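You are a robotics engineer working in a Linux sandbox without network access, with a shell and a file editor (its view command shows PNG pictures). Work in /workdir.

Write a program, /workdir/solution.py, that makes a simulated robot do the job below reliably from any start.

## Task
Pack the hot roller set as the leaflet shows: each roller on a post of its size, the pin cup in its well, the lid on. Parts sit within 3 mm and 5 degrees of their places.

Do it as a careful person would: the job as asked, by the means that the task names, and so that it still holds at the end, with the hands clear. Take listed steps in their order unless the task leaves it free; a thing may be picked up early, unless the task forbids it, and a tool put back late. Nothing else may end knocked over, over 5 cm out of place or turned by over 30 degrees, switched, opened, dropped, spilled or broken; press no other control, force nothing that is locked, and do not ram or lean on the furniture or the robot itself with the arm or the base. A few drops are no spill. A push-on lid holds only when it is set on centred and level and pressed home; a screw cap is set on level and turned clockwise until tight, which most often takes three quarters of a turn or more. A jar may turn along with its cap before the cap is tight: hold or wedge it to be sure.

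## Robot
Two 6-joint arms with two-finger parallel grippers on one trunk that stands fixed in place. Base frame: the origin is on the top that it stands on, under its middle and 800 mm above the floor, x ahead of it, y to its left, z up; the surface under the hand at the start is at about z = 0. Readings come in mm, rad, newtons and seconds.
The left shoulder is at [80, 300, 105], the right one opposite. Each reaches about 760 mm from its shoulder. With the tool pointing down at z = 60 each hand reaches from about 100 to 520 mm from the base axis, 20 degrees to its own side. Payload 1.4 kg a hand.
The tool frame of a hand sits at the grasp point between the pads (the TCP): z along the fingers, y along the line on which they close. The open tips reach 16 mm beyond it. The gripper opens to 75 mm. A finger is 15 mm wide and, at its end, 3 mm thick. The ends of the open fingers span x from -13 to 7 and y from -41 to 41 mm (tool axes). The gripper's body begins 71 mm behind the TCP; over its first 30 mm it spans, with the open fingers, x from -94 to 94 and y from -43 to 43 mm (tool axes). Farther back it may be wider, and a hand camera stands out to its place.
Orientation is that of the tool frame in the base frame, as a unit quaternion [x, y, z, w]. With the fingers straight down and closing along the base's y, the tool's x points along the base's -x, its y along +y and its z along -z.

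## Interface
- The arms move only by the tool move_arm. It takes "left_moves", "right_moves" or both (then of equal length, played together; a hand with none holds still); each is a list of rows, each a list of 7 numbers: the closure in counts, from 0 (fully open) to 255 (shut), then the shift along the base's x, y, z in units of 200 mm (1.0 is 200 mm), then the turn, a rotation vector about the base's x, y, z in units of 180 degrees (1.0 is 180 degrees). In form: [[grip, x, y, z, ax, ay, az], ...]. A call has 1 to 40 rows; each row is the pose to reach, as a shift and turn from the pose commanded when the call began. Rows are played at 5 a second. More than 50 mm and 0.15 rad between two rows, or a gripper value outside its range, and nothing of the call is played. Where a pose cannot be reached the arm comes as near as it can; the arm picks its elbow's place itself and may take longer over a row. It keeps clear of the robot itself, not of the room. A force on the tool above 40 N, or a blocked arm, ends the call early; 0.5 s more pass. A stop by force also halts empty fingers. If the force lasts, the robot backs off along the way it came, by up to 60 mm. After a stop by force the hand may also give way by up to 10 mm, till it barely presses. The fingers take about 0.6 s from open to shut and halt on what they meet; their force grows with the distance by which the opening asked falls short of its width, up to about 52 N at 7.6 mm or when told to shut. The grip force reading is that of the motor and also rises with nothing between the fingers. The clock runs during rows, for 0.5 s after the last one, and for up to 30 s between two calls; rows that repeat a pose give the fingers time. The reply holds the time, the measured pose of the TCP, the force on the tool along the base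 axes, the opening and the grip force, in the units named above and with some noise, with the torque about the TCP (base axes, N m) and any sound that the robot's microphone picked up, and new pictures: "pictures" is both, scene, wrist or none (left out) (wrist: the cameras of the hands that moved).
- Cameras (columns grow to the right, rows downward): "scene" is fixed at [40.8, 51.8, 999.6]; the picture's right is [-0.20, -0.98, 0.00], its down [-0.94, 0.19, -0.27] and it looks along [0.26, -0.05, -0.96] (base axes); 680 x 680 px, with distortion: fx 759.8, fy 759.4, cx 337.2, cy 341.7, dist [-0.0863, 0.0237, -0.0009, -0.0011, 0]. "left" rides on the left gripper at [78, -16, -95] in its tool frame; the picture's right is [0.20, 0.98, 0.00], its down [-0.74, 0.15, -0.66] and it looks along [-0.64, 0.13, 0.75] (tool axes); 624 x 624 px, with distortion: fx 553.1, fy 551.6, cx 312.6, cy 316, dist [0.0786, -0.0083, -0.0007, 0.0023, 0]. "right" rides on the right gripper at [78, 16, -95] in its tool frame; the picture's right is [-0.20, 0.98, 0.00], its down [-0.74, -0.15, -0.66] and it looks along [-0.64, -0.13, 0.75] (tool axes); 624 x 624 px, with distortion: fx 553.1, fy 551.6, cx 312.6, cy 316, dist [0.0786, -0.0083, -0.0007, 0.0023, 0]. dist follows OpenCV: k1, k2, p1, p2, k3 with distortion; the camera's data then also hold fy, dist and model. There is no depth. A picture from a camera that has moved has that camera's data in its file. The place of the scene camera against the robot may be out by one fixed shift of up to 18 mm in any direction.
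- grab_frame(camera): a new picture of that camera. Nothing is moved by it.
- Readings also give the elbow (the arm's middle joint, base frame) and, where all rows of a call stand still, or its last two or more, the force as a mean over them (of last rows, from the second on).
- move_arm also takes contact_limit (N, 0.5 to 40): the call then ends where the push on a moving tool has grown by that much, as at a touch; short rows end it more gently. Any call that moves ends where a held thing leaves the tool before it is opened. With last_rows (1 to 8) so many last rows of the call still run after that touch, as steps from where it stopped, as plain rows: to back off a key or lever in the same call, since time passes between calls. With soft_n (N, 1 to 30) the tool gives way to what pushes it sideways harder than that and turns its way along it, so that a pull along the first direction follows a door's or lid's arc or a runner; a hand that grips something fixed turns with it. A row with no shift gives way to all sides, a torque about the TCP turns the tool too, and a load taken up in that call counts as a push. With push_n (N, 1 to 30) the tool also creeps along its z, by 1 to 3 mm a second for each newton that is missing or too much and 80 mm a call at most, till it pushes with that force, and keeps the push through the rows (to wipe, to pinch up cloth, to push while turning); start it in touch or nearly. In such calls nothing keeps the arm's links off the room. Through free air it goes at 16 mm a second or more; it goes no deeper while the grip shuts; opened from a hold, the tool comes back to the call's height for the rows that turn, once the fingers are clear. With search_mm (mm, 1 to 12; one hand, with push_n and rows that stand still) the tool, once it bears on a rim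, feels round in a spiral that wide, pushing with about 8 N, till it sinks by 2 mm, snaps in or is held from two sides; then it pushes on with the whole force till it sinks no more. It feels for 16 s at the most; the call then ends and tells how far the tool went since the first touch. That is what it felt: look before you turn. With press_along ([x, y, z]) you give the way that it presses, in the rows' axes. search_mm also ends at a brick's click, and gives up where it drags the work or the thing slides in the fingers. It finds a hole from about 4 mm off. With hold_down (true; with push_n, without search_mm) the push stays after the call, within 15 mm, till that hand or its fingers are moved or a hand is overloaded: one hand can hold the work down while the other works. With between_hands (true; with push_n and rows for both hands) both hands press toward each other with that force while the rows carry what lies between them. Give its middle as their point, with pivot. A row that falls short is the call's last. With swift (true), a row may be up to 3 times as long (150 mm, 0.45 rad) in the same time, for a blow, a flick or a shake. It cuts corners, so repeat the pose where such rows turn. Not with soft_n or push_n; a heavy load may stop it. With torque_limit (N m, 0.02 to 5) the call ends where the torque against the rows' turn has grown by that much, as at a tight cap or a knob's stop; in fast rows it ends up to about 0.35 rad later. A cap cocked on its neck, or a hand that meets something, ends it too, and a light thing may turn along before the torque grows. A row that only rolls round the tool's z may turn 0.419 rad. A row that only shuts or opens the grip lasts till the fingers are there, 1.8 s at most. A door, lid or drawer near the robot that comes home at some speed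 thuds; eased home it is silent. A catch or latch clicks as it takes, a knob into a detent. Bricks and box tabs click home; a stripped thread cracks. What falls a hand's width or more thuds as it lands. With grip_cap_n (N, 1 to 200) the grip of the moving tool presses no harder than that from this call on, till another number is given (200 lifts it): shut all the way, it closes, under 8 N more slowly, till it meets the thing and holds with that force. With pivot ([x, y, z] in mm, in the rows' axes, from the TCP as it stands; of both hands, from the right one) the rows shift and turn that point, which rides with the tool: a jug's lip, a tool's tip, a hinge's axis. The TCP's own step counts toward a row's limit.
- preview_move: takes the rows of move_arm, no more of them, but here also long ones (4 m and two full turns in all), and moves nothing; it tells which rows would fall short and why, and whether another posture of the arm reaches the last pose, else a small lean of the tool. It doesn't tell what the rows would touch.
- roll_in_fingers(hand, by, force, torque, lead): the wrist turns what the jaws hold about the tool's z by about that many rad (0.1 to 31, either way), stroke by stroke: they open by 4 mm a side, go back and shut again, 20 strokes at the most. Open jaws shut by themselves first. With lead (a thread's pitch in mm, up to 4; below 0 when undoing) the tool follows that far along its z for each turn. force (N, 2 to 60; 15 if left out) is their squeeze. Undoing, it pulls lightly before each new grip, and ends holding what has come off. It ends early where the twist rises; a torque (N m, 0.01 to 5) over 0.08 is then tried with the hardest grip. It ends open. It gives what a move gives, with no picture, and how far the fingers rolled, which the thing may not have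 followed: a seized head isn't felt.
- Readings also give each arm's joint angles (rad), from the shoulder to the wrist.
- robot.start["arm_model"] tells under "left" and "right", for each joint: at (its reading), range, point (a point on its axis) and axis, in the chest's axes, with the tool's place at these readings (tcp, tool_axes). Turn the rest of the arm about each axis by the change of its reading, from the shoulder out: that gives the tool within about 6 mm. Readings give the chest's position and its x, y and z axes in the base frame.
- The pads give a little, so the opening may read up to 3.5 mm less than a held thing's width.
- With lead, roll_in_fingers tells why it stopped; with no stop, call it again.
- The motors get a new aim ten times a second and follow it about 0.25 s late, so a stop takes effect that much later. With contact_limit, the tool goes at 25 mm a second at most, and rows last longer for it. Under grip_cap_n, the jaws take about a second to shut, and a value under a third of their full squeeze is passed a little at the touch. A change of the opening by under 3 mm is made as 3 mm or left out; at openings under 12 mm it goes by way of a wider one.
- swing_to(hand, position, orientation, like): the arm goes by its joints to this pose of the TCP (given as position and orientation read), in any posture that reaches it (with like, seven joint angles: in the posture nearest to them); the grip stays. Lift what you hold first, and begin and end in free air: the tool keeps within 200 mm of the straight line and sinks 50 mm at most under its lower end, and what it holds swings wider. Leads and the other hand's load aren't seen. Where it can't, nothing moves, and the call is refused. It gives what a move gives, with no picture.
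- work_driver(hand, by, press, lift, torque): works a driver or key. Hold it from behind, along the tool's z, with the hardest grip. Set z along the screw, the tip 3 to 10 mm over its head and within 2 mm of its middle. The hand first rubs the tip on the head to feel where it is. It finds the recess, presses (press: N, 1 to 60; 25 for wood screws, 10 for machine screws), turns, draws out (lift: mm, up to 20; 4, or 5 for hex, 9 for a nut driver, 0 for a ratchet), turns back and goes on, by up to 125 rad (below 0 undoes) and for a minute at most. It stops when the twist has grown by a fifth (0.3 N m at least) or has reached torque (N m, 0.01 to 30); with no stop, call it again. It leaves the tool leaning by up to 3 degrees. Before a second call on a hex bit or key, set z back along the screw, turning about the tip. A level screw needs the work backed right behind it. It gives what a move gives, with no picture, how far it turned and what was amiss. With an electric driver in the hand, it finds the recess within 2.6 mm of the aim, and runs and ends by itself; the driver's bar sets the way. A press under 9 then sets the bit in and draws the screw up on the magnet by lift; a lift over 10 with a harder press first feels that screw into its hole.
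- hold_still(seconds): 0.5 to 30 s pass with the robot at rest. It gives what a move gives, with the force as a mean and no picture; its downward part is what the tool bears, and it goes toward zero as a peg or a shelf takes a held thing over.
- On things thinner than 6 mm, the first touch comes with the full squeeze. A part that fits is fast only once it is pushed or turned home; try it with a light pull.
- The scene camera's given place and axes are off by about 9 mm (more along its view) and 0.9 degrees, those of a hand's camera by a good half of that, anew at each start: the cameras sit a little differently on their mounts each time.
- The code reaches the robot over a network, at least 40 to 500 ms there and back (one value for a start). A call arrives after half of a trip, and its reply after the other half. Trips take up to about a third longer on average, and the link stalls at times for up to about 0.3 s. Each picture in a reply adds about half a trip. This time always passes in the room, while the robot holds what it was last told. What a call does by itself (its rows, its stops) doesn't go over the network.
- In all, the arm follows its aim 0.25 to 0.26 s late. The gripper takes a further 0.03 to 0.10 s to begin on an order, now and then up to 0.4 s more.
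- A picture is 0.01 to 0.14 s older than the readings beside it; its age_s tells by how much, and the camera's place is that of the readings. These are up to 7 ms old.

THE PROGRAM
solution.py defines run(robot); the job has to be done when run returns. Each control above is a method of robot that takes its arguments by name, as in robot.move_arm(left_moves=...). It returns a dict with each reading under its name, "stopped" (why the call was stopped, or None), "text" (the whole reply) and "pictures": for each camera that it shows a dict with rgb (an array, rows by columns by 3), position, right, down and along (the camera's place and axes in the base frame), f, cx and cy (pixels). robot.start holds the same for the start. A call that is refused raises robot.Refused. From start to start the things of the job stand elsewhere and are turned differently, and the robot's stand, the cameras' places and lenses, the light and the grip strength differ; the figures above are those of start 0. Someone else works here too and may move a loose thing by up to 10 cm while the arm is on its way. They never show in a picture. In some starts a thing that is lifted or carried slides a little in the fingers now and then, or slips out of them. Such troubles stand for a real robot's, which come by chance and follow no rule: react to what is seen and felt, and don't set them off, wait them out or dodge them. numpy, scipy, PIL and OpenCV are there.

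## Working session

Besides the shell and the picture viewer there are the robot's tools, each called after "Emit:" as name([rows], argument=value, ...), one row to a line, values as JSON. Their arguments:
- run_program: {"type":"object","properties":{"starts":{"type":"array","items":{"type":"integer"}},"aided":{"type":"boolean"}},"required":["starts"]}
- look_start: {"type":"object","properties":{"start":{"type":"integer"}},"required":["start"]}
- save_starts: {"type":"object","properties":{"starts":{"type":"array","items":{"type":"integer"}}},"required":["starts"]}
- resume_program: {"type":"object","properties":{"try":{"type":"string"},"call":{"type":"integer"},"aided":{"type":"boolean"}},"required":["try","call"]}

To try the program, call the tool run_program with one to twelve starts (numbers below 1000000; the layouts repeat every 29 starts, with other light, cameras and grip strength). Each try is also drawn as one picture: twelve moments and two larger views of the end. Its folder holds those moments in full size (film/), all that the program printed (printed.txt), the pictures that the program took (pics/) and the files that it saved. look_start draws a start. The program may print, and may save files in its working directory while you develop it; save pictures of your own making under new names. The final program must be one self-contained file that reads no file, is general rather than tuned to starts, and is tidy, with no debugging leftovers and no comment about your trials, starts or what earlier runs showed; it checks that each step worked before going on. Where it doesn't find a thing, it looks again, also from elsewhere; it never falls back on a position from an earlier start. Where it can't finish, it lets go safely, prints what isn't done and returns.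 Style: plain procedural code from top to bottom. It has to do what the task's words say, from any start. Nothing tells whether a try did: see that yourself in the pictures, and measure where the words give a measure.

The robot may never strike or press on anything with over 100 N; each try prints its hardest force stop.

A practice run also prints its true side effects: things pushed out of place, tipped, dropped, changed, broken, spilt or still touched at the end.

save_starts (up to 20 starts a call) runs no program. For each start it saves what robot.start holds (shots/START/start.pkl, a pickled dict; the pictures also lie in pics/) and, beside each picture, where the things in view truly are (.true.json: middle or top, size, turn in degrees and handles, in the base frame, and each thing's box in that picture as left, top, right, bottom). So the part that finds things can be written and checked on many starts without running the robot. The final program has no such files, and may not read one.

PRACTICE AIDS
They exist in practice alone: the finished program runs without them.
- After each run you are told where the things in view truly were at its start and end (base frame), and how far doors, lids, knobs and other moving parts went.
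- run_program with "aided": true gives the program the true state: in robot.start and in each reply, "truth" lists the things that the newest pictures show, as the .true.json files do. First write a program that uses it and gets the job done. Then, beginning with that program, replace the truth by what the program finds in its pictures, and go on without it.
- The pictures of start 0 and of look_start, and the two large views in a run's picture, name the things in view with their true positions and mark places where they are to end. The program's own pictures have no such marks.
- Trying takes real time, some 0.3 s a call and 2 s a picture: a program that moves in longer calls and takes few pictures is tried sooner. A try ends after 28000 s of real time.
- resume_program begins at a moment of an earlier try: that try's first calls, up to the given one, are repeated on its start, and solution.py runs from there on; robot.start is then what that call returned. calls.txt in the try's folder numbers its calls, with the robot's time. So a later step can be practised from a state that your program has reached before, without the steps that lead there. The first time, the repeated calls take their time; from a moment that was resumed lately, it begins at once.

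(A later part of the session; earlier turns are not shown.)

View /tmp/a.png

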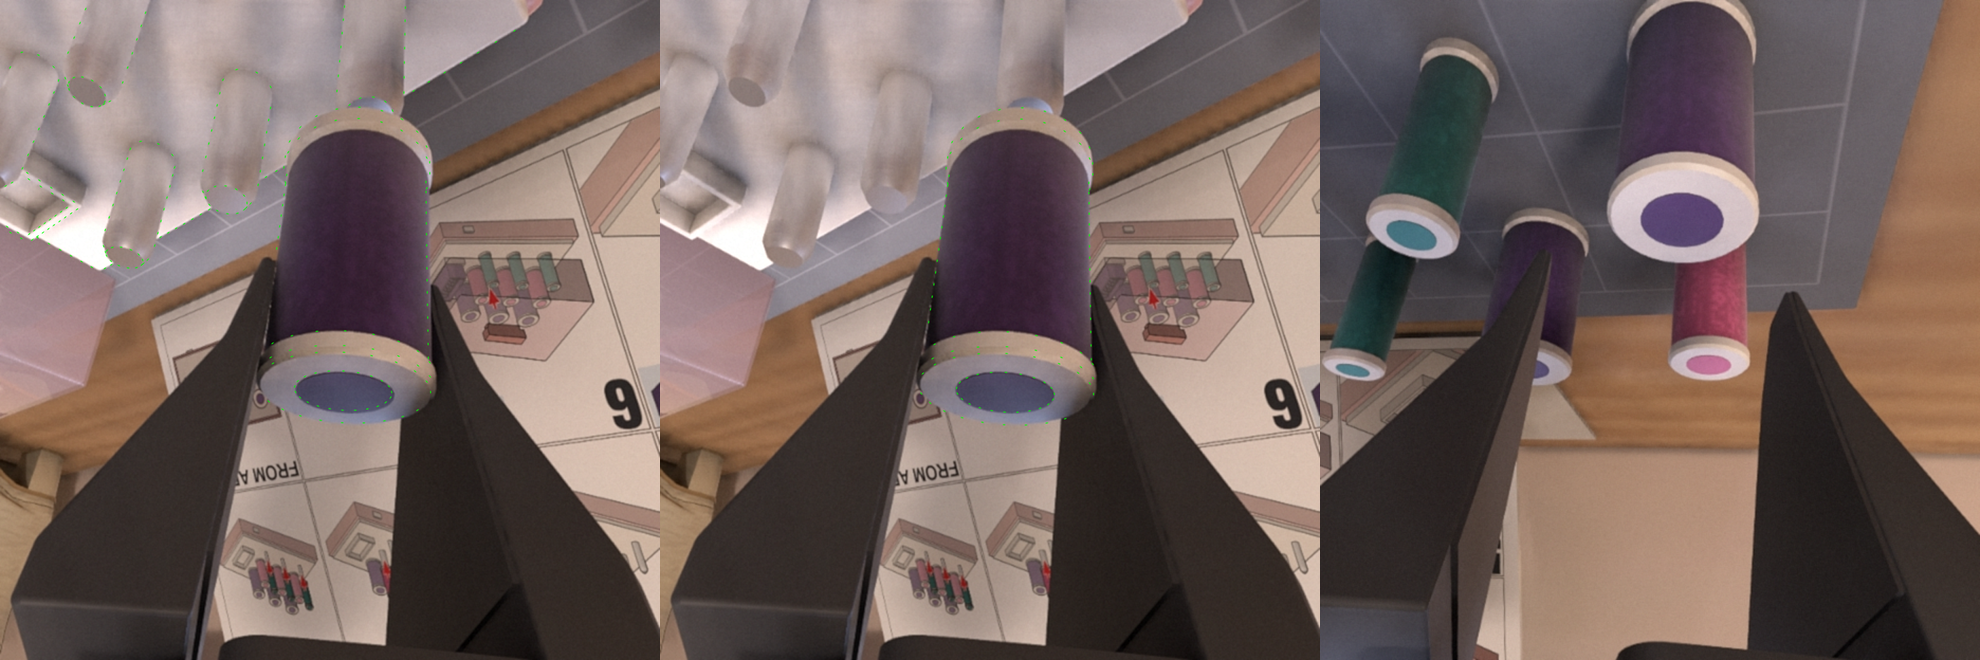

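```bash
cd /workdir; ls; ls dev; cat dev/p1.py
```

```text
dev
pics
runs
shots
solution.py
start0
base.py
c1.py
c2.py
cols.pkl
e1.py
e2.py
e3.py
f1.py
g.pkl
g1.py
g10.py
g11.py
g12.py
g13.py
g14.py
g2.py
g3.py
g4.py
g5.py
g6.py
g7.py
g8.py
g9.py
hook.py
kin.py
mk.sh
mont.py
p1.py
p2.py
p3.py
rp.py
scenes.pkl
t1.py
t2.py
t3.py
t4.py
t5.py
t6.py
t7.py
trk.py
tu.py
views.pkl
vz.py
"""Pack the hot roller set: each roller on a post of its size, the pin cup in its well, the lid on.

One Kalman filter holds the errors of both arms, the places of the cameras and the poses of all
things.  Each picture corrects it through the things' edges, and each move is planned from it.
Lengths are in mm, angles in rad, poses are 4 x 4 matrices.
"""
from types import SimpleNamespace

import cv2
import numpy as np
from scipy.spatial import ConvexHull
from scipy.spatial.transform import Rotation

DEG = np.pi / 180
HANDS = ("left", "right")
SIZES = ("large", "medium", "small")
ROLLERS = [f"{size} roller {n}" for size in SIZES for n in (1, 2, 3)]
THINGS = ["case", "mat", *ROLLERS, "cup", "lid"]

# The set.  A thing's frame lies in the middle of its foot, with z up.
MAT_HALF, MAT_HEIGHT = (149.3, 394.4), 5.0
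PLATE_TOP, POST_TOP, WELL_Y, WELL_TOP, LID_SEAT = 43.8, 94.0, -84.5, 55.6, 36.1
POST_X = {"large": 44.0, "medium": -4.0, "small": -46.0}
POST_Y = (85.0, 30.0, -25.0)
POST_RADIUS = {"large": 9.0, "medium": 7.0, "small": 5.0}
FLANGE_RADIUS = {"large": 18.05, "medium": 14.55, "small": 11.05}
BODY_RADIUS = {"large": 17.1, "medium": 13.65, "small": 9.6}
DISC_RADIUS = {"large": 9.8, "medium": 7.9, "small": 5.9}
ROLLER_HEIGHT = 62.0
CUP_HALF, CUP_HEIGHT = (33.8, 16.8), 39.7
LID_HALF, LID_HEIGHT = (121.5, 81.5), 80.0
HANDLE_HALF, HANDLE_FOOT, HANDLE_TOP = (35.0, 8.0), 92.0, 106.0
PURPLE, PINK, TEAL, SALMON, WHITE, DULL, TINTED, PLAIN = range(8)
ROLLER_COLOUR = {"large": PURPLE, "medium": PINK, "small": TEAL}

# The arms.  Per joint: friction's dead band, backlash, and bending under the arm's weight.
JOINTS = [0, 1, 3, 4, 5, 6]
UPRIGHT = np.array([0, 0, 90, 90, 90, 0]) * DEG
DEAD_BAND = np.array([0.22, 0.65, 0.6, 0.46, 0.43, 0.4]) * DEG
BACKLASH = np.array([0.16, 0.03, 0.01, 0.03, 0.07, 0.05]) * DEG
BENDING = np.array([0, 0.0009, 0.0015, 0.003, 0, 0])
FULL_OPENING = 75.0

S = SimpleNamespace()


class Setback(Exception):
    """A step did not work out."""


# ---------------------------------------------------------------------------- poses

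def unit(v):
    return v / np.maximum(np.linalg.norm(v, axis=-1, keepdims=True), 1e-9)


def pose(position=(0, 0, 0), turn=(0, 0, 0)):
    """Poses from positions and rotation vectors; either may be a batch."""
    position, turn = np.broadcast_arrays(np.asarray(position, float), np.asarray(turn, float))
    T = np.zeros(position.shape[:-1] + (4, 4))
    T[..., :3, :3] = Rotation.from_rotvec(turn.reshape(-1, 3).copy()).as_matrix().reshape(turn.shape + (3,))
    T[..., :3, 3], T[..., 3, 3] = position, 1
    return T


def about(axis, angle):
    """Turns about the x, y or z axis."""
    return pose(turn=np.multiply.outer(angle, np.eye(3)["xyz".index(axis)]))


def from_twist(twist):
    return pose(twist[..., :3], twist[..., 3:])


def to_twist(T):
    return np.r_[T[:3, 3], Rotation.from_matrix(T[:3, :3]).as_rotvec()]


def inverse(T):
    return np.linalg.inv(T)


def carry(T, points):
    """Points moved by a pose or by each of a batch of poses."""
    return points @ np.swapaxes(T[..., :3, :3], -1, -2) + T[..., None, :3, 3]


def adjoint(T):
    R = T[:3, :3]
    return np.block([[R, np.cross(T[:3, 3], R.T).T], [np.zeros((3, 3)), R]])


def from_axes(position, axes):
    return pose(position, Rotation.from_matrix(np.array(axes, float).T).as_rotvec())


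# ---------------------------------------------------------------------------- arm kinematics

def forward(arm, q):
    """Tool pose, joint axes and points on them, seen from the arm's base."""
    T, axes, points = np.eye(4), [], []
    for axis, point, angle in zip(arm.axes, arm.points, q - arm.at):
        axes.append(T[:3, :3] @ axis)
        points.append(T[:3, :3] @ point + T[:3, 3])
        T = T @ pose(point, axis * angle) @ pose(-point)
    return T @ arm.tool, np.array(axes), np.array(points)


def new_arm(model, chest):
    """An arm's model, restated for the posture in which its axes lie along the base's."""
    points = np.array(model["point"], float)[JOINTS] + chest
    base = points[0] * (1, 1, 0)
    arm = SimpleNamespace(base=base, points=points - base, axes=unit(np.array(model["axis"], float)[JOINTS]),
                          at=np.array(model["at"])[JOINTS], limits=np.array(model["range"])[JOINTS],
                          tool=from_axes(model["tcp"] + chest - base, model["tool_axes"]),
                          offsets=np.zeros(6), lash=np.zeros(6), lead=np.zeros(6), q=None,
                          width=FULL_OPENING, opening=FULL_OPENING, parked=False, calibrated=False)
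    arm.tool, arm.axes, arm.points = forward(arm, UPRIGHT)
    arm.at = UPRIGHT
    return arm


def backward(arm, T):
    """Joint angles for a batch of tool poses, elbow up; NaN where out of reach."""
    shoulder, elbow, wrist = (complex(p[0], p[2]) for p in arm.points[1:4])
    centre = np.array([arm.points[5, 0], 0, arm.points[4, 2]])
    moved = T @ inverse(arm.tool)
    target = carry(moved, centre[None])[..., 0, :]
    yaw = np.arctan2(target[..., 1], target[..., 0])
    M = about("z", -yaw) @ moved
    pitch = np.arctan2(M[..., 0, 2], M[..., 2, 2])
    lean = -np.arcsin(np.clip(M[..., 1, 2], -1, 1))
    roll = np.arctan2(M[..., 1, 0], M[..., 1, 1])
    upper, fore = elbow - shoulder, wrist - elbow
    reach = (np.hypot(target[..., 0], target[..., 1]) + 1j * target[..., 2] - shoulder
             - (complex(centre[0], centre[2]) - wrist) * np.exp(-1j * pitch))
    cosine = (abs(reach) ** 2 - abs(upper) ** 2 - abs(fore) ** 2) / (2 * abs(upper) * abs(fore))
    bend = np.arccos(np.clip(cosine, -1, 1)) - np.angle(upper / fore)
    lift = np.angle((upper + fore * np.exp(-1j * bend)) / reach)
    signs = np.sign([arm.axes[0, 2], 1, 1, 1, arm.axes[4, 0], arm.axes[5, 2]])
    q = UPRIGHT + signs * np.stack([yaw, lift, bend, pitch - lift - bend, lean, roll], -1)
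    return np.where(np.abs(cosine)[..., None] < 1, q, np.nan)


def true_joints(arm, q):
    """Where the joints stand when they read q."""
    tool, _, p = forward(arm, q)
    weights = (((p[1] + p[2]) / 2, 0.012, 2), ((p[2] + p[3]) / 2, 0.009, 3), (p[4], 0.005, 4),
               (carry(tool, np.array([[-30, 0, -110]]))[0], 0.009, 6))
    radial = unit(p[3] * (1, 1, 0))
    torque = sum(weight * ((centre - p) @ radial) * (np.arange(6) < last) for centre, weight, last in weights)
    return q + arm.offsets + BENDING * torque - arm.lash


# ---------------------------------------------------------------------------- the filter

def kind_of(name):
    return name.split()[0]


def slot(name):
    first = 6 * S.slots.index(name)
    return slice(first, first + 6)


def loosen(name, shift, turn):
    """Add doubt to a frame's pose, along and about its own axes."""
    doubt = np.r_[np.broadcast_to(shift, 3), np.broadcast_to(turn, 3)]
    doubt[5] *= kind_of(name) not in SIZES
    S.cov[slot(name), slot(name)] += np.diag(doubt ** 2)


def set_frame(name, parent, T, shift, turn):
    """Begin a frame anew at the pose T on its parent, with this much doubt."""
    S.frames[name] = SimpleNamespace(parent=parent, pose=T)
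    S.cov[slot(name), :] = S.cov[:, slot(name)] = 0
    loosen(name, shift, turn)


def locate(name):
    """A frame's pose in the room, and how its twist depends on the filter's errors."""
    if name is None:
        return np.eye(4), np.zeros((6, len(S.cov)))
    frame = S.frames[name]
    T, slope = locate(frame.parent)
    if name in HANDS:
        arm = S.arms[name]
        tool, axes, points = forward(arm, true_joints(arm, arm.q))
        slope[:, slot(name + " joints")] += adjoint(T) @ np.hstack([np.cross(points, axes), axes]).T
        T = T @ tool
    T = T @ frame.pose
    slope[:, slot(name)] += adjoint(T)
    return T, slope


def where(name):
    return locate(name)[0]


def relation(camera, name):
    """A frame's pose as a camera should see it, and its slope in the frame's own axes."""
    (C, camera_slope), (T, slope) = locate(camera), locate(name)
    return inverse(C) @ T, adjoint(inverse(T)) @ (slope - camera_slope)


def correct(camera, name, match):
    """Take a fitted pose into the filter."""
    applied = np.zeros(len(S.cov))
    for _ in range(3):
        expected, slope = relation(camera, name)
        gain = S.cov @ slope.T @ np.linalg.inv(np.eye(6) + match.weight @ slope @ S.cov @ slope.T)
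        gap = to_twist(inverse(match.pose) @ expected) - slope @ applied
        step = gain @ (match.pull - match.weight @ gap) - applied
        applied += step
        for key, frame in S.frames.items():
            frame.pose = frame.pose @ from_twist(step[slot(key)])
        for hand, arm in S.arms.items():
            arm.offsets = arm.offsets + step[slot(hand + " joints")]
    S.cov -= gain @ match.weight @ slope @ S.cov
    S.cov = (S.cov + S.cov.T) / 2


def take_readings(reply):
    for hand, arm in S.arms.items():
        q = np.array(reply[hand + "_joint angles"])[JOINTS]
        change = np.zeros(6) if arm.q is None else q - arm.q
        arm.lash = np.clip(arm.lash + change, -BACKLASH, BACKLASH)
        arm.q, arm.width = q, reply[hand + "_gripper_width"]
        if np.abs(change).max() > 0.0015:
            drift = DEG * np.sqrt(0.02 ** 2 + 0.08 ** 2 * np.linalg.norm(change))
            loosen(hand + " joints", drift, drift)


def picture_pose(picture):
    return from_axes(picture["position"], [picture["right"], picture["down"], picture["along"]])


def begin(robot):
    """Set the filter up from the first readings."""
    start = robot.start
    S.robot, S.frames, S.packed, S.rng = robot, {}, {}, np.random.default_rng(0)
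    S.slots = [hand + part for hand in HANDS for part in ("", " base", " joints", " camera")]
    S.slots += ["scene camera", *THINGS]
    S.cov = np.zeros((6 * len(S.slots),) * 2)
    chest = np.array(start["chest position"], float)
    S.arms = {hand: new_arm(start["arm_model"][hand], chest) for hand in HANDS}
    take_readings(start)
    for hand, arm in S.arms.items():
        mount = inverse(pose(arm.base) @ forward(arm, arm.q)[0]) @ picture_pose(start["pictures"][hand])
        set_frame(hand + " base", None, pose(arm.base), (12, 6, 5), 1.0 * DEG)
        set_frame(hand, hand + " base", np.eye(4), 3, 0.7 * DEG)
        set_frame(hand + " camera", hand, mount, 4.5, 0.4 * DEG)
        loosen(hand + " joints", 0.8 * DEG, np.array([3.2, 2.2, 2.2]) * DEG)
    set_frame("scene camera", None, picture_pose(start["pictures"]["scene"]), (9, 9, 14), 0.8 * DEG)


# ---------------------------------------------------------------------------- shapes

def line(a, b, count, stripe=0):
    """Edge samples: point, direction, and whether it is a bright stripe rather than a step."""
    a, b = np.array(a, float), np.array(b, float)
    along = (np.arange(count)[:, None] + 0.5) / count
    return np.c_[a + (b - a) * along, np.tile([*unit(b - a), stripe], (count, 1))]


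def ring(x, y, z, radius, count):
    a = (np.arange(count) + 0.5) * 2 * np.pi / count
    return np.c_[x + radius * np.cos(a), y + radius * np.sin(a), z + 0 * a, -np.sin(a), np.cos(a), 0 * a, 0 * a]


def flanks(x, y, low, high, eye, count):
    """The two outlines of an upright cone between the (height, radius) pairs low and high."""
    (z0, r0), (z1, r1) = low, high
    towards = complex(eye[0] - x, eye[1] - y)
    cosine = (r0 + (r1 - r0) * (eye[2] - z0) / (z1 - z0)) / max(abs(towards), 1e-6)
    if abs(cosine) >= 1:
        return []
    angles = np.angle(towards) + np.arccos(cosine) * np.array([1, -1])
    return [line((x + r0 * c, y + r0 * s, z0), (x + r1 * c, y + r1 * s, z1), count)
            for c, s in zip(np.cos(angles), np.sin(angles))]


def box_edges(centre, half, spacing, rounding=0.0, eye=None, faces=(1, -1, 0)):
    """Edges round the top (1), round the foot (-1) and at the corners (0); rounded ones only as outlines."""
    X, Y, Z = np.eye(3)
    pairs = [(side, up * Z) for up in faces if up for side in (X, -X, Y, -Y)]
    pairs += [(a, b) for a in (X, -X) for b in (Y, -Y) if 0 in faces]
    edges = []
    for first, second in pairs:
        middle = centre + (first + second) * (np.array(half) - rounding)
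        along = np.cross(first, second) * (np.array(half) - rounding - 1)
        if rounding:
            a, b = (eye - middle) @ first - rounding, (eye - middle) @ second - rounding
            if a * b >= 0:
                continue
            middle = middle + rounding * unit(abs(b) * first + abs(a) * second)
        edges.append(line(middle - along, middle + along, int(2 * np.linalg.norm(along) / spacing) + 1))
    return edges


def rim(y, z, half, spacing):
    return box_edges((0, y, z), (*half, 0), spacing, faces=(1,))


def outline(name, eye):
    """Samples of the edges that a thing, or a hand's fingers, can show to an eye."""
    kind = kind_of(name)
    if kind in SIZES:
        flange, body = FLANGE_RADIUS[kind], BODY_RADIUS[kind]
        edges = [ring(0, 0, z, radius, 22) for z, radius in (
            (62, DISC_RADIUS[kind]), (62, flange - 0.65), (61, flange), (58, flange), (3.8, flange), (0.2, flange))]
        edges += flanks(0, 0, (5, body), (56, body), eye, 16)
    elif kind == "case":
        edges = box_edges((0, 0, 19.5), (85, 125, 16.6), 9, 8.3, eye)
        edges += box_edges((0, 0, 39.6), (78.35, 118.4, 4.2), 6, 1.0, eye, faces=(1,))
        edges += rim(0, 35.5, (78.35, 118.4), 6)
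        edges += rim(WELL_Y, WELL_TOP, (37.8, 22.3), 5) + rim(WELL_Y, WELL_TOP, (34.8, 19.3), 5)
        for size, x in POST_X.items():
            r = POST_RADIUS[size] - 0.05
            for y in POST_Y:
                edges += [ring(x, y, POST_TOP, r - 2.5, 12), ring(x, y, PLATE_TOP, r, 8)]
                edges += flanks(x, y, (46, r), (88, r), eye, 7) + flanks(x, y, (89, r), (94, r - 2.5), eye, 2)
    elif kind == "mat":
        edges = rim(0, 0, MAT_HALF, 11)
        edges += [line((x, -375, 0), (x, 375, 0), 60, 1) for x in range(-125, 126, 50)]
        edges += [line((-125, y, 0), (125, y, 0), 20, 1) for y in range(-375, 376, 50)]
    elif kind == "cup":
        edges = box_edges((0, 0, CUP_HEIGHT / 2), (*CUP_HALF, CUP_HEIGHT / 2), 4)
        edges += rim(0, CUP_HEIGHT, (31.5, 14.6), 5)
    elif kind == "lid":
        edges = box_edges((0, 0, LID_HEIGHT / 2), (*LID_HALF, LID_HEIGHT / 2), 6, faces=(1, -1))
        edges += box_edges((0, 0, LID_HEIGHT / 2), (*LID_HALF, LID_HEIGHT / 2), 6, 2.0, eye, faces=(0,))
        edges += box_edges((0, 0, HANDLE_FOOT + 7), (*HANDLE_HALF, 7), 3, 1.5, eye)
    else:
        edges, w = [], S.arms[name].width / 2
        for s in (1, -1):
            edges += [line((7.7, s * (w + 2.2), 12.1), (7.7, s * (w + 6.7), -13.6), 16),
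                      line((7.7, s * (w + 6.7), -13.6), (8.2, s * (w + 23.9), -55.3), 16),
                      line((7.7, s * (w + 0.3), 13.1), (7.7, s * (w + 1.9), 13.1), 5),
                      line((6.7, s * (w - 0.7), 13.1), (-5.0, s * (w - 0.7), 13.1), 8),
                      line((-5.0, s * (w - 0.7), 13.1), (-42.6, s * (w + 1.0), -30.0), 24)]
    return np.vstack(edges)


def patch(points, normal, colour):
    """Surface samples: point, outward normal and colour."""
    points = np.vstack(points)[:, :3]
    return np.c_[points, np.broadcast_to(normal, points.shape), np.full(len(points), colour)]


def walls(half, heights, spacing, colour):
    return [patch([rim(0, z, half, spacing)[n] for z in heights], normal, colour)
            for n, normal in enumerate(((1, 0, 0), (-1, 0, 0), (0, 1, 0), (0, -1, 0)))]


def skin(kind):
    """Samples of the colours on and around a thing."""
    up = (0, 0, 1)
    if kind in SIZES:
        colour, flange, disc = ROLLER_COLOUR[kind], FLANGE_RADIUS[kind], DISC_RADIUS[kind]
        around = ring(0, 0, 0, 1, 10)[:, :3]
        parts = [patch([ring(0, 0, 62, disc / 2, 6)], up, colour),
                 patch([ring(0, 0, 62, (disc + flange) / 2, 8)], up, WHITE)]
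        parts += [patch([around * BODY_RADIUS[kind] + (0, 0, z)], around, colour) for z in (9, 23, 38, 52)]
        parts += [patch([around * flange + (0, 0, z)], around, WHITE) for z in (2, 60)]
    elif kind == "case":
        parts = [patch(rim(0, PLATE_TOP, (68, 108), 28), up, WHITE), patch(rim(0, 0, (112, 140), 50), up, DULL),
                 *walls((85, 125), [20], 28, SALMON)]
    elif kind == "cup":
        parts = [patch(rim(0, CUP_HEIGHT, (30, 13.5), 9), up, PURPLE), *walls(CUP_HALF, [10, 30], 14, PURPLE)]
    elif kind == "lid":
        parts = [patch(rim(0, HANDLE_TOP, (31, 4), 6), up, SALMON), *walls(HANDLE_HALF, [99], 14, SALMON),
                 patch(rim(0, LID_HEIGHT, (110, 70), 40), up, TINTED)]
    else:
        parts = [np.zeros((0, 7))]
    return np.vstack(parts)


def hull(points):
    """A convex solid as 18 planes (n, d): inside, n . p + d < 0 for all of them."""
    planes = np.unique(ConvexHull(np.vstack(points)[:, :3]).equations.round(5) + 0.0, axis=0)
    return np.resize(planes, (18, 4))


def block(half, low, high, y=0):
    return hull([(a * half[0], y + b * half[1], z) for a in (1, -1) for b in (1, -1) for z in (low, high)])


def column(radius, low, high, x=0, y=0):
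    return hull([ring(x, y, low, radius, 16), ring(x, y, high, radius, 16)])


def solids(kind):
    """The opaque parts of a thing."""
    if kind in SIZES:
        flange = FLANGE_RADIUS[kind]
        return [column(BODY_RADIUS[kind], 0, 61), column(flange, 58, 61), column(flange - 0.65, 58, 62),
                column(flange, 0.2, 3.8)]
    if kind == "case":
        posts = [column(POST_RADIUS[size] - cut, 40, top, x, y) for size, x in POST_X.items() for y in POST_Y
                 for cut, top in ((0, 89), (2.5, POST_TOP))]
        return [block((82.5, 122.5), 5, 33.5), block((78, 118), 0, PLATE_TOP - 0.3),
                block((37.8, 22.3), 40, WELL_TOP, WELL_Y), *posts]
    if kind == "cup":
        return [block(CUP_HALF, 0, CUP_HEIGHT)]
    if kind == "lid":
        return [block(np.subtract(LID_HALF, 0.6), 0, LID_HEIGHT), block((30, 5), LID_HEIGHT, HANDLE_TOP - 1),
                block(np.subtract(HANDLE_HALF, 0.4), HANDLE_FOOT + 0.4, HANDLE_TOP - 0.4)]
    return [block(MAT_HALF, -MAT_HEIGHT, -1.5)]


def finger_corners(width):
    """Cross-sections of both fingers from the tip to the gripper's body, in the tool frame."""
    sections = ((13.1, -5, 7.7, 2.2), (-13.6, -28, 7.7, 6.7), (-64, -72, 8.3, 27.5))
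    return np.array([[[(x, side * (width / 2 + y), z) for x in (far, near) for y in (0, thick)]
                      for z, far, near, thick in sections] for side in (1, -1)])


def placed(planes, T):
    return np.array(planes) @ inverse(T)


def rod(a, b, radius):
    axis = unit(b - a)
    tilt = unit(np.cross((0, 0, 1), axis)) * np.arccos(axis[2])
    return placed([column(radius, -radius, np.linalg.norm(b - a) + radius)], pose(a, tilt))


def arm_solids(hand):
    arm, tool = S.arms[hand], where(hand)
    fingers = [hull(finger[n:n + 2]) for finger in finger_corners(arm.width) for n in (0, 1)]
    joints = carry(where(hand + " base"), forward(arm, true_joints(arm, arm.q))[2])
    return np.concatenate([placed(fingers + [GRIPPER_BODY], tool),
                           *(rod(a, b, 38) for a, b in zip(joints[1:4], joints[2:5]))])


SKINS = {kind_of(name): skin(kind_of(name)) for name in THINGS + list(HANDS)}
SOLIDS = {kind_of(name): np.array(solids(kind_of(name))) for name in THINGS}
GRIPPER_BODY = placed([block((40, 55), -190, -64)], pose((-44, 0, 0)))[0]


# ---------------------------------------------------------------------------- pictures

def ramp(value, low, high):
    return np.clip((value - low) / (high - low), 0, 1)


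def colour_maps(rgb):
    """How well each pixel suits each colour; hues are judged round a slightly blue grey."""
    smooth = cv2.GaussianBlur(rgb.astype(np.float32), (0, 0), 0.7)
    red, green, blue = np.moveaxis(np.log(smooth + 12), 2, 0)
    chroma = (red - green - 0.01) + 1j * (blue - green - 0.06)
    strength = np.abs(chroma)
    hues = [ramp(strength, 0.05, 0.15) * ramp(np.abs(np.angle(chroma * np.exp(-1j * hue * DEG))) / DEG, wide + 12, wide)
            for hue, wide in ((62, 20), (22, 13), (185, 28), (-13, 15))]
    white = ramp(smooth.min(2), 95, 165) * ramp(strength, 0.26, 0.16)
    tinted = ramp(0.83 * chroma.real + 0.55 * chroma.imag, 0.04, 0.1)
    return np.dstack([*hues, white, 1 - white, tinted, 1 - tinted]).astype(np.float32)


def edge_directions(image):
    """Per pixel: the doubled angle of the edge through it, as a vector no longer than one."""
    gx, gy = (cv2.Sobel(image, cv2.CV_32F, n, 1 - n, scale=1 / 8) for n in (1, 0))
    xx, xy, yy = (cv2.GaussianBlur(v.sum(2), (0, 0), 1.2) for v in (gx * gx, gx * gy, gy * gy))
    return np.dstack([xx - yy, 2 * xy]) / (np.hypot(xx - yy, 2 * xy) + 0.012 ** 2)[..., None]


def new_view(camera, picture):
    image = cv2.GaussianBlur(np.sqrt(picture["rgb"].astype(np.float32) / 255 + 0.02), (0, 0), 0.8)
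    return SimpleNamespace(camera=camera + " camera", image=image, size=np.array(image.shape[1::-1]),
                           colours=colour_maps(picture["rgb"]), directions=edge_directions(image),
                           focal=(float(picture["f"]), float(picture.get("fy", picture["f"]))),
                           centre=(float(picture["cx"]), float(picture["cy"])),
                           distortion=[float(k) for k in picture.get("dist", [0] * 4)[:4]])


def project(view, points):
    """Pixels of points given in the camera's frame."""
    k1, k2, p1, p2 = view.distortion
    depth = np.maximum(points[..., 2], 1)
    x, y = np.clip(points[..., 0] / depth, -1, 1), np.clip(points[..., 1] / depth, -1, 1)
    r2 = x * x + y * y
    scale = 1 + (k1 + k2 * r2) * r2 + 2 * (p1 * y + p2 * x)
    return np.stack([(x * scale + p2 * r2) * view.focal[0] + view.centre[0],
                     (y * scale + p1 * r2) * view.focal[1] + view.centre[1]], -1)


def sample(maps, pixels, channel):
    """Values of a stack of maps at pixels, zero outside the picture."""
    u, v = (pixels[..., n].round().astype(int) for n in (0, 1))
    inside = (u >= 0) & (u < maps.shape[1]) & (v >= 0) & (v < maps.shape[0])
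    return maps[v * inside, u * inside, channel] * inside


def hidden(points, planes, grown):
    """Which points a camera at the origin cannot see for the solids, grown by so much."""
    slope = np.einsum("spk,nk->nsp", planes[..., :3], points, optimize=True)
    crossing = (grown - planes[..., 3]) / np.where(slope == 0, 1e-9, slope)
    enters = np.where(slope < 0, crossing, -np.inf).max(2)
    leaves = np.where(slope >= 0, crossing, np.inf).min(2)
    return ((enters < leaves) & (enters < 1) & (leaves > 0)).any(1)


def blockers(view, name):
    """The solids of the arms and of all other things, in the camera's frame."""
    parts = [arm_solids(hand) for hand in HANDS if hand != name]
    parts += [placed(SOLIDS[kind_of(other)], where(other)) for other in THINGS if other in S.frames and other != name]
    return np.concatenate(parts) @ where(view.camera)


def in_sight(view, name, seen, samples, others, border=-4):
    """Those samples of a thing at the pose `seen` that are inside the picture and not hidden."""
    points = carry(seen, samples[:, :3])
    pixels = project(view, points)
    keep = (points[:, 2] > 20) & ((pixels > -border) & (pixels < view.size + border)).all(1)
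    samples, points = samples[keep], points[keep]
    keep = ~hidden(points, others, 0.3)
    if name in THINGS:
        keep &= ~hidden(points, placed(SOLIDS[kind_of(name)], seen), -0.15)
    return samples[keep]


def edges_in_sight(view, name, seen, others, border=-4):
    """Visible edge samples, their pixels and normals there, and the pixels' slope by the thing's twist."""
    edges = in_sight(view, name, seen, outline(name, inverse(seen)[:3, 3]), others, border)
    pixels = project(view, carry(seen, edges[:, :3]))
    tangents = project(view, carry(seen, edges[:, :3] + 0.1 * edges[:, 3:6])) - pixels
    normals = unit(tangents[:, ::-1] * (1, -1))
    steps = np.repeat([0.05, 0.0005], 3)
    moved = project(view, carry(seen @ from_twist(np.diag(steps)), edges[:, :3])) - pixels
    return edges, pixels, normals, (moved * normals).sum(2).T / steps


def colour_match(view, poses, samples, maps):
    """For each pose, how well the colours suit the samples that face the camera."""
    poses, samples = poses.astype(np.float32), samples.astype(np.float32)
    points = carry(poses, samples[:, :3])
    normals = samples[:, 3:6] @ np.swapaxes(poses[:, :3, :3], 1, 2)
    facing = np.clip(-(normals * unit(points)).sum(2) - 0.15, 0, 0.5)
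    return (facing * sample(maps, project(view, points), samples[:, 6].astype(int))).sum(1) / (facing.sum(1) + 1e-6)


def lock_on(view, name, expected, spread, others):
    """Search by ever finer random draws, where a thing may be too far off for its edges to be followed."""
    edges, _, normals, slopes = edges_in_sight(view, name, expected, others, 50)
    blur = np.sqrt(((slopes @ spread) * slopes).sum(1).mean()) / 3 if len(edges) > 20 else 0
    if blur < 0.8:
        return expected
    chosen = S.rng.permutation(np.flatnonzero(edges[:, 6] == 0))[:260]
    points, (nx, ny) = edges[chosen, :3].astype(np.float32), normals[chosen].T
    colours = in_sight(view, name, expected, SKINS[kind_of(name)], others, 50)
    values, vectors = np.linalg.eigh(spread)
    root = vectors * np.sqrt(np.maximum(values, 0))
    draws = 1.2 * S.rng.normal(size=(int(np.clip(400 * blur, 600, 5000)), 6))
    for stage, keep in enumerate((60, 40, 24, 12, 6, 1)):
        sigma = max(min(blur, 14) * 0.68 ** stage, 1.2)
        poses = expected @ from_twist(draws @ root.T)
        pixels = project(view, carry(poses.astype(np.float32), points))
        directions = cv2.GaussianBlur(view.directions, (0, 0), sigma)
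        score = (sample(directions, pixels, 0) * (nx * nx - ny * ny) + sample(directions, pixels, 1) * 2 * nx * ny)
        score = score.mean(1) - 0.002 * (draws ** 2).sum(1)
        if len(colours):
            score += 0.5 * colour_match(view, poses, colours, view.colours)
        best = draws[np.argsort(-score)[:keep]]
        children = np.repeat(best, 720 // keep, 0)
        draws = np.vstack([best, children + 0.4 * 0.62 ** stage * S.rng.normal(size=children.shape)])
    return expected @ from_twist(root @ best[0])


def edge_candidates(view, pixels, normals, stripes, span):
    """Offsets and merits of the four strongest edges across each sample."""
    across = np.arange(-span - 3, span + 4)[:, None] * normals[:, None]
    profile = 0
    for along in (-1.5, 0, 1.5):
        at = (pixels[:, None] + across + along * normals[:, None, ::-1] * (1, -1)).astype(np.float32)
        profile = profile + cv2.remap(view.image, at, None, cv2.INTER_LINEAR, borderMode=cv2.BORDER_REPLICATE) / 3
    step = np.linalg.norm(profile[:, 4:-2] - profile[:, 2:-4], axis=2) / 2
    grey = profile.sum(2) / 1.73
    stripe = grey[:, 3:-3] / 2 - np.maximum(grey[:, :-6], grey[:, 6:]) / 4 - (grey[:, :-6] + grey[:, 6:]) / 8
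    strength = np.where(stripes[:, None] > 0, np.maximum(stripe, 0), step)
    before, here, after = strength[:, :-2], strength[:, 1:-1], strength[:, 2:]
    peaks = np.where((here > before) & (here >= after), here, 0)
    fraction = np.clip((before - after) / 2 / np.minimum(before - 2 * here + after, -1e-9), -0.5, 0.5)
    order = np.argsort(-peaks, 1)[:, :4]
    peaks = np.take_along_axis(peaks, order, 1)
    return order - span + 1 + np.take_along_axis(fraction, order, 1), peaks ** 2 / (peaks ** 2 + 0.008 ** 2)


def fit(view, name):
    """Fit a thing's edges to a picture.  Gives None where too little of it is in sight."""
    expected, slope = relation(view.camera, name)
    spread = slope @ S.cov @ slope.T
    others = blockers(view, name)
    seen = lock_on(view, name, expected, spread, others)
    for span in (9, 6, 4, 3):
        edges, pixels, normals, slopes = edges_in_sight(view, name, seen, others)
        if len(edges) < 25:
            return None
        offsets, merits = edge_candidates(view, pixels, normals, edges[:, 6], span)
        swelling = ((pixels - pixels.mean(0)) * normals).sum(1) / np.linalg.norm(pixels.std(0))
        prior, twist, swell = to_twist(inverse(seen) @ expected), np.zeros(6), 0
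        for sigma in np.geomspace(span / 2.5, max(0.6, span / 6), 7):
            shares = merits * np.exp(-0.5 * ((offsets - (slopes @ twist + swell * swelling)[:, None]) / sigma) ** 2)
            shares /= shares.sum(1, keepdims=True) + 0.15
            terms = np.c_[slopes, swelling, (shares * offsets).sum(1) / (shares.sum(1) + 1e-9)]
            sums = terms.T @ (terms * shares.sum(1, keepdims=True)) * min(1, 40 / (shares.sum() + 1e-9)) / sigma ** 2
            # Blur makes a thing look a little larger or smaller; that must not be taken for distance.
            blame = sums[6] / (sums[6, 6] + 1 / 0.4 ** 2)
            sums -= np.outer(sums[6], blame)
            weight, pull = sums[:6, :6], sums[:6, 7]
            twist = prior + spread @ np.linalg.solve(np.eye(6) + weight @ spread, pull - weight @ prior)
            swell = blame[7] - blame[:6] @ twist
        seen = seen @ from_twist(twist)
    colours = in_sight(view, name, seen, SKINS[kind_of(name)], others)
    colour = colour_match(view, seen[None], colours, view.colours)[0] if len(colours) > 3 else None
    return SimpleNamespace(pose=seen, weight=weight, pull=pull - weight @ twist, count=len(edges),
                           support=shares.sum(1).mean(), colour=colour)
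```

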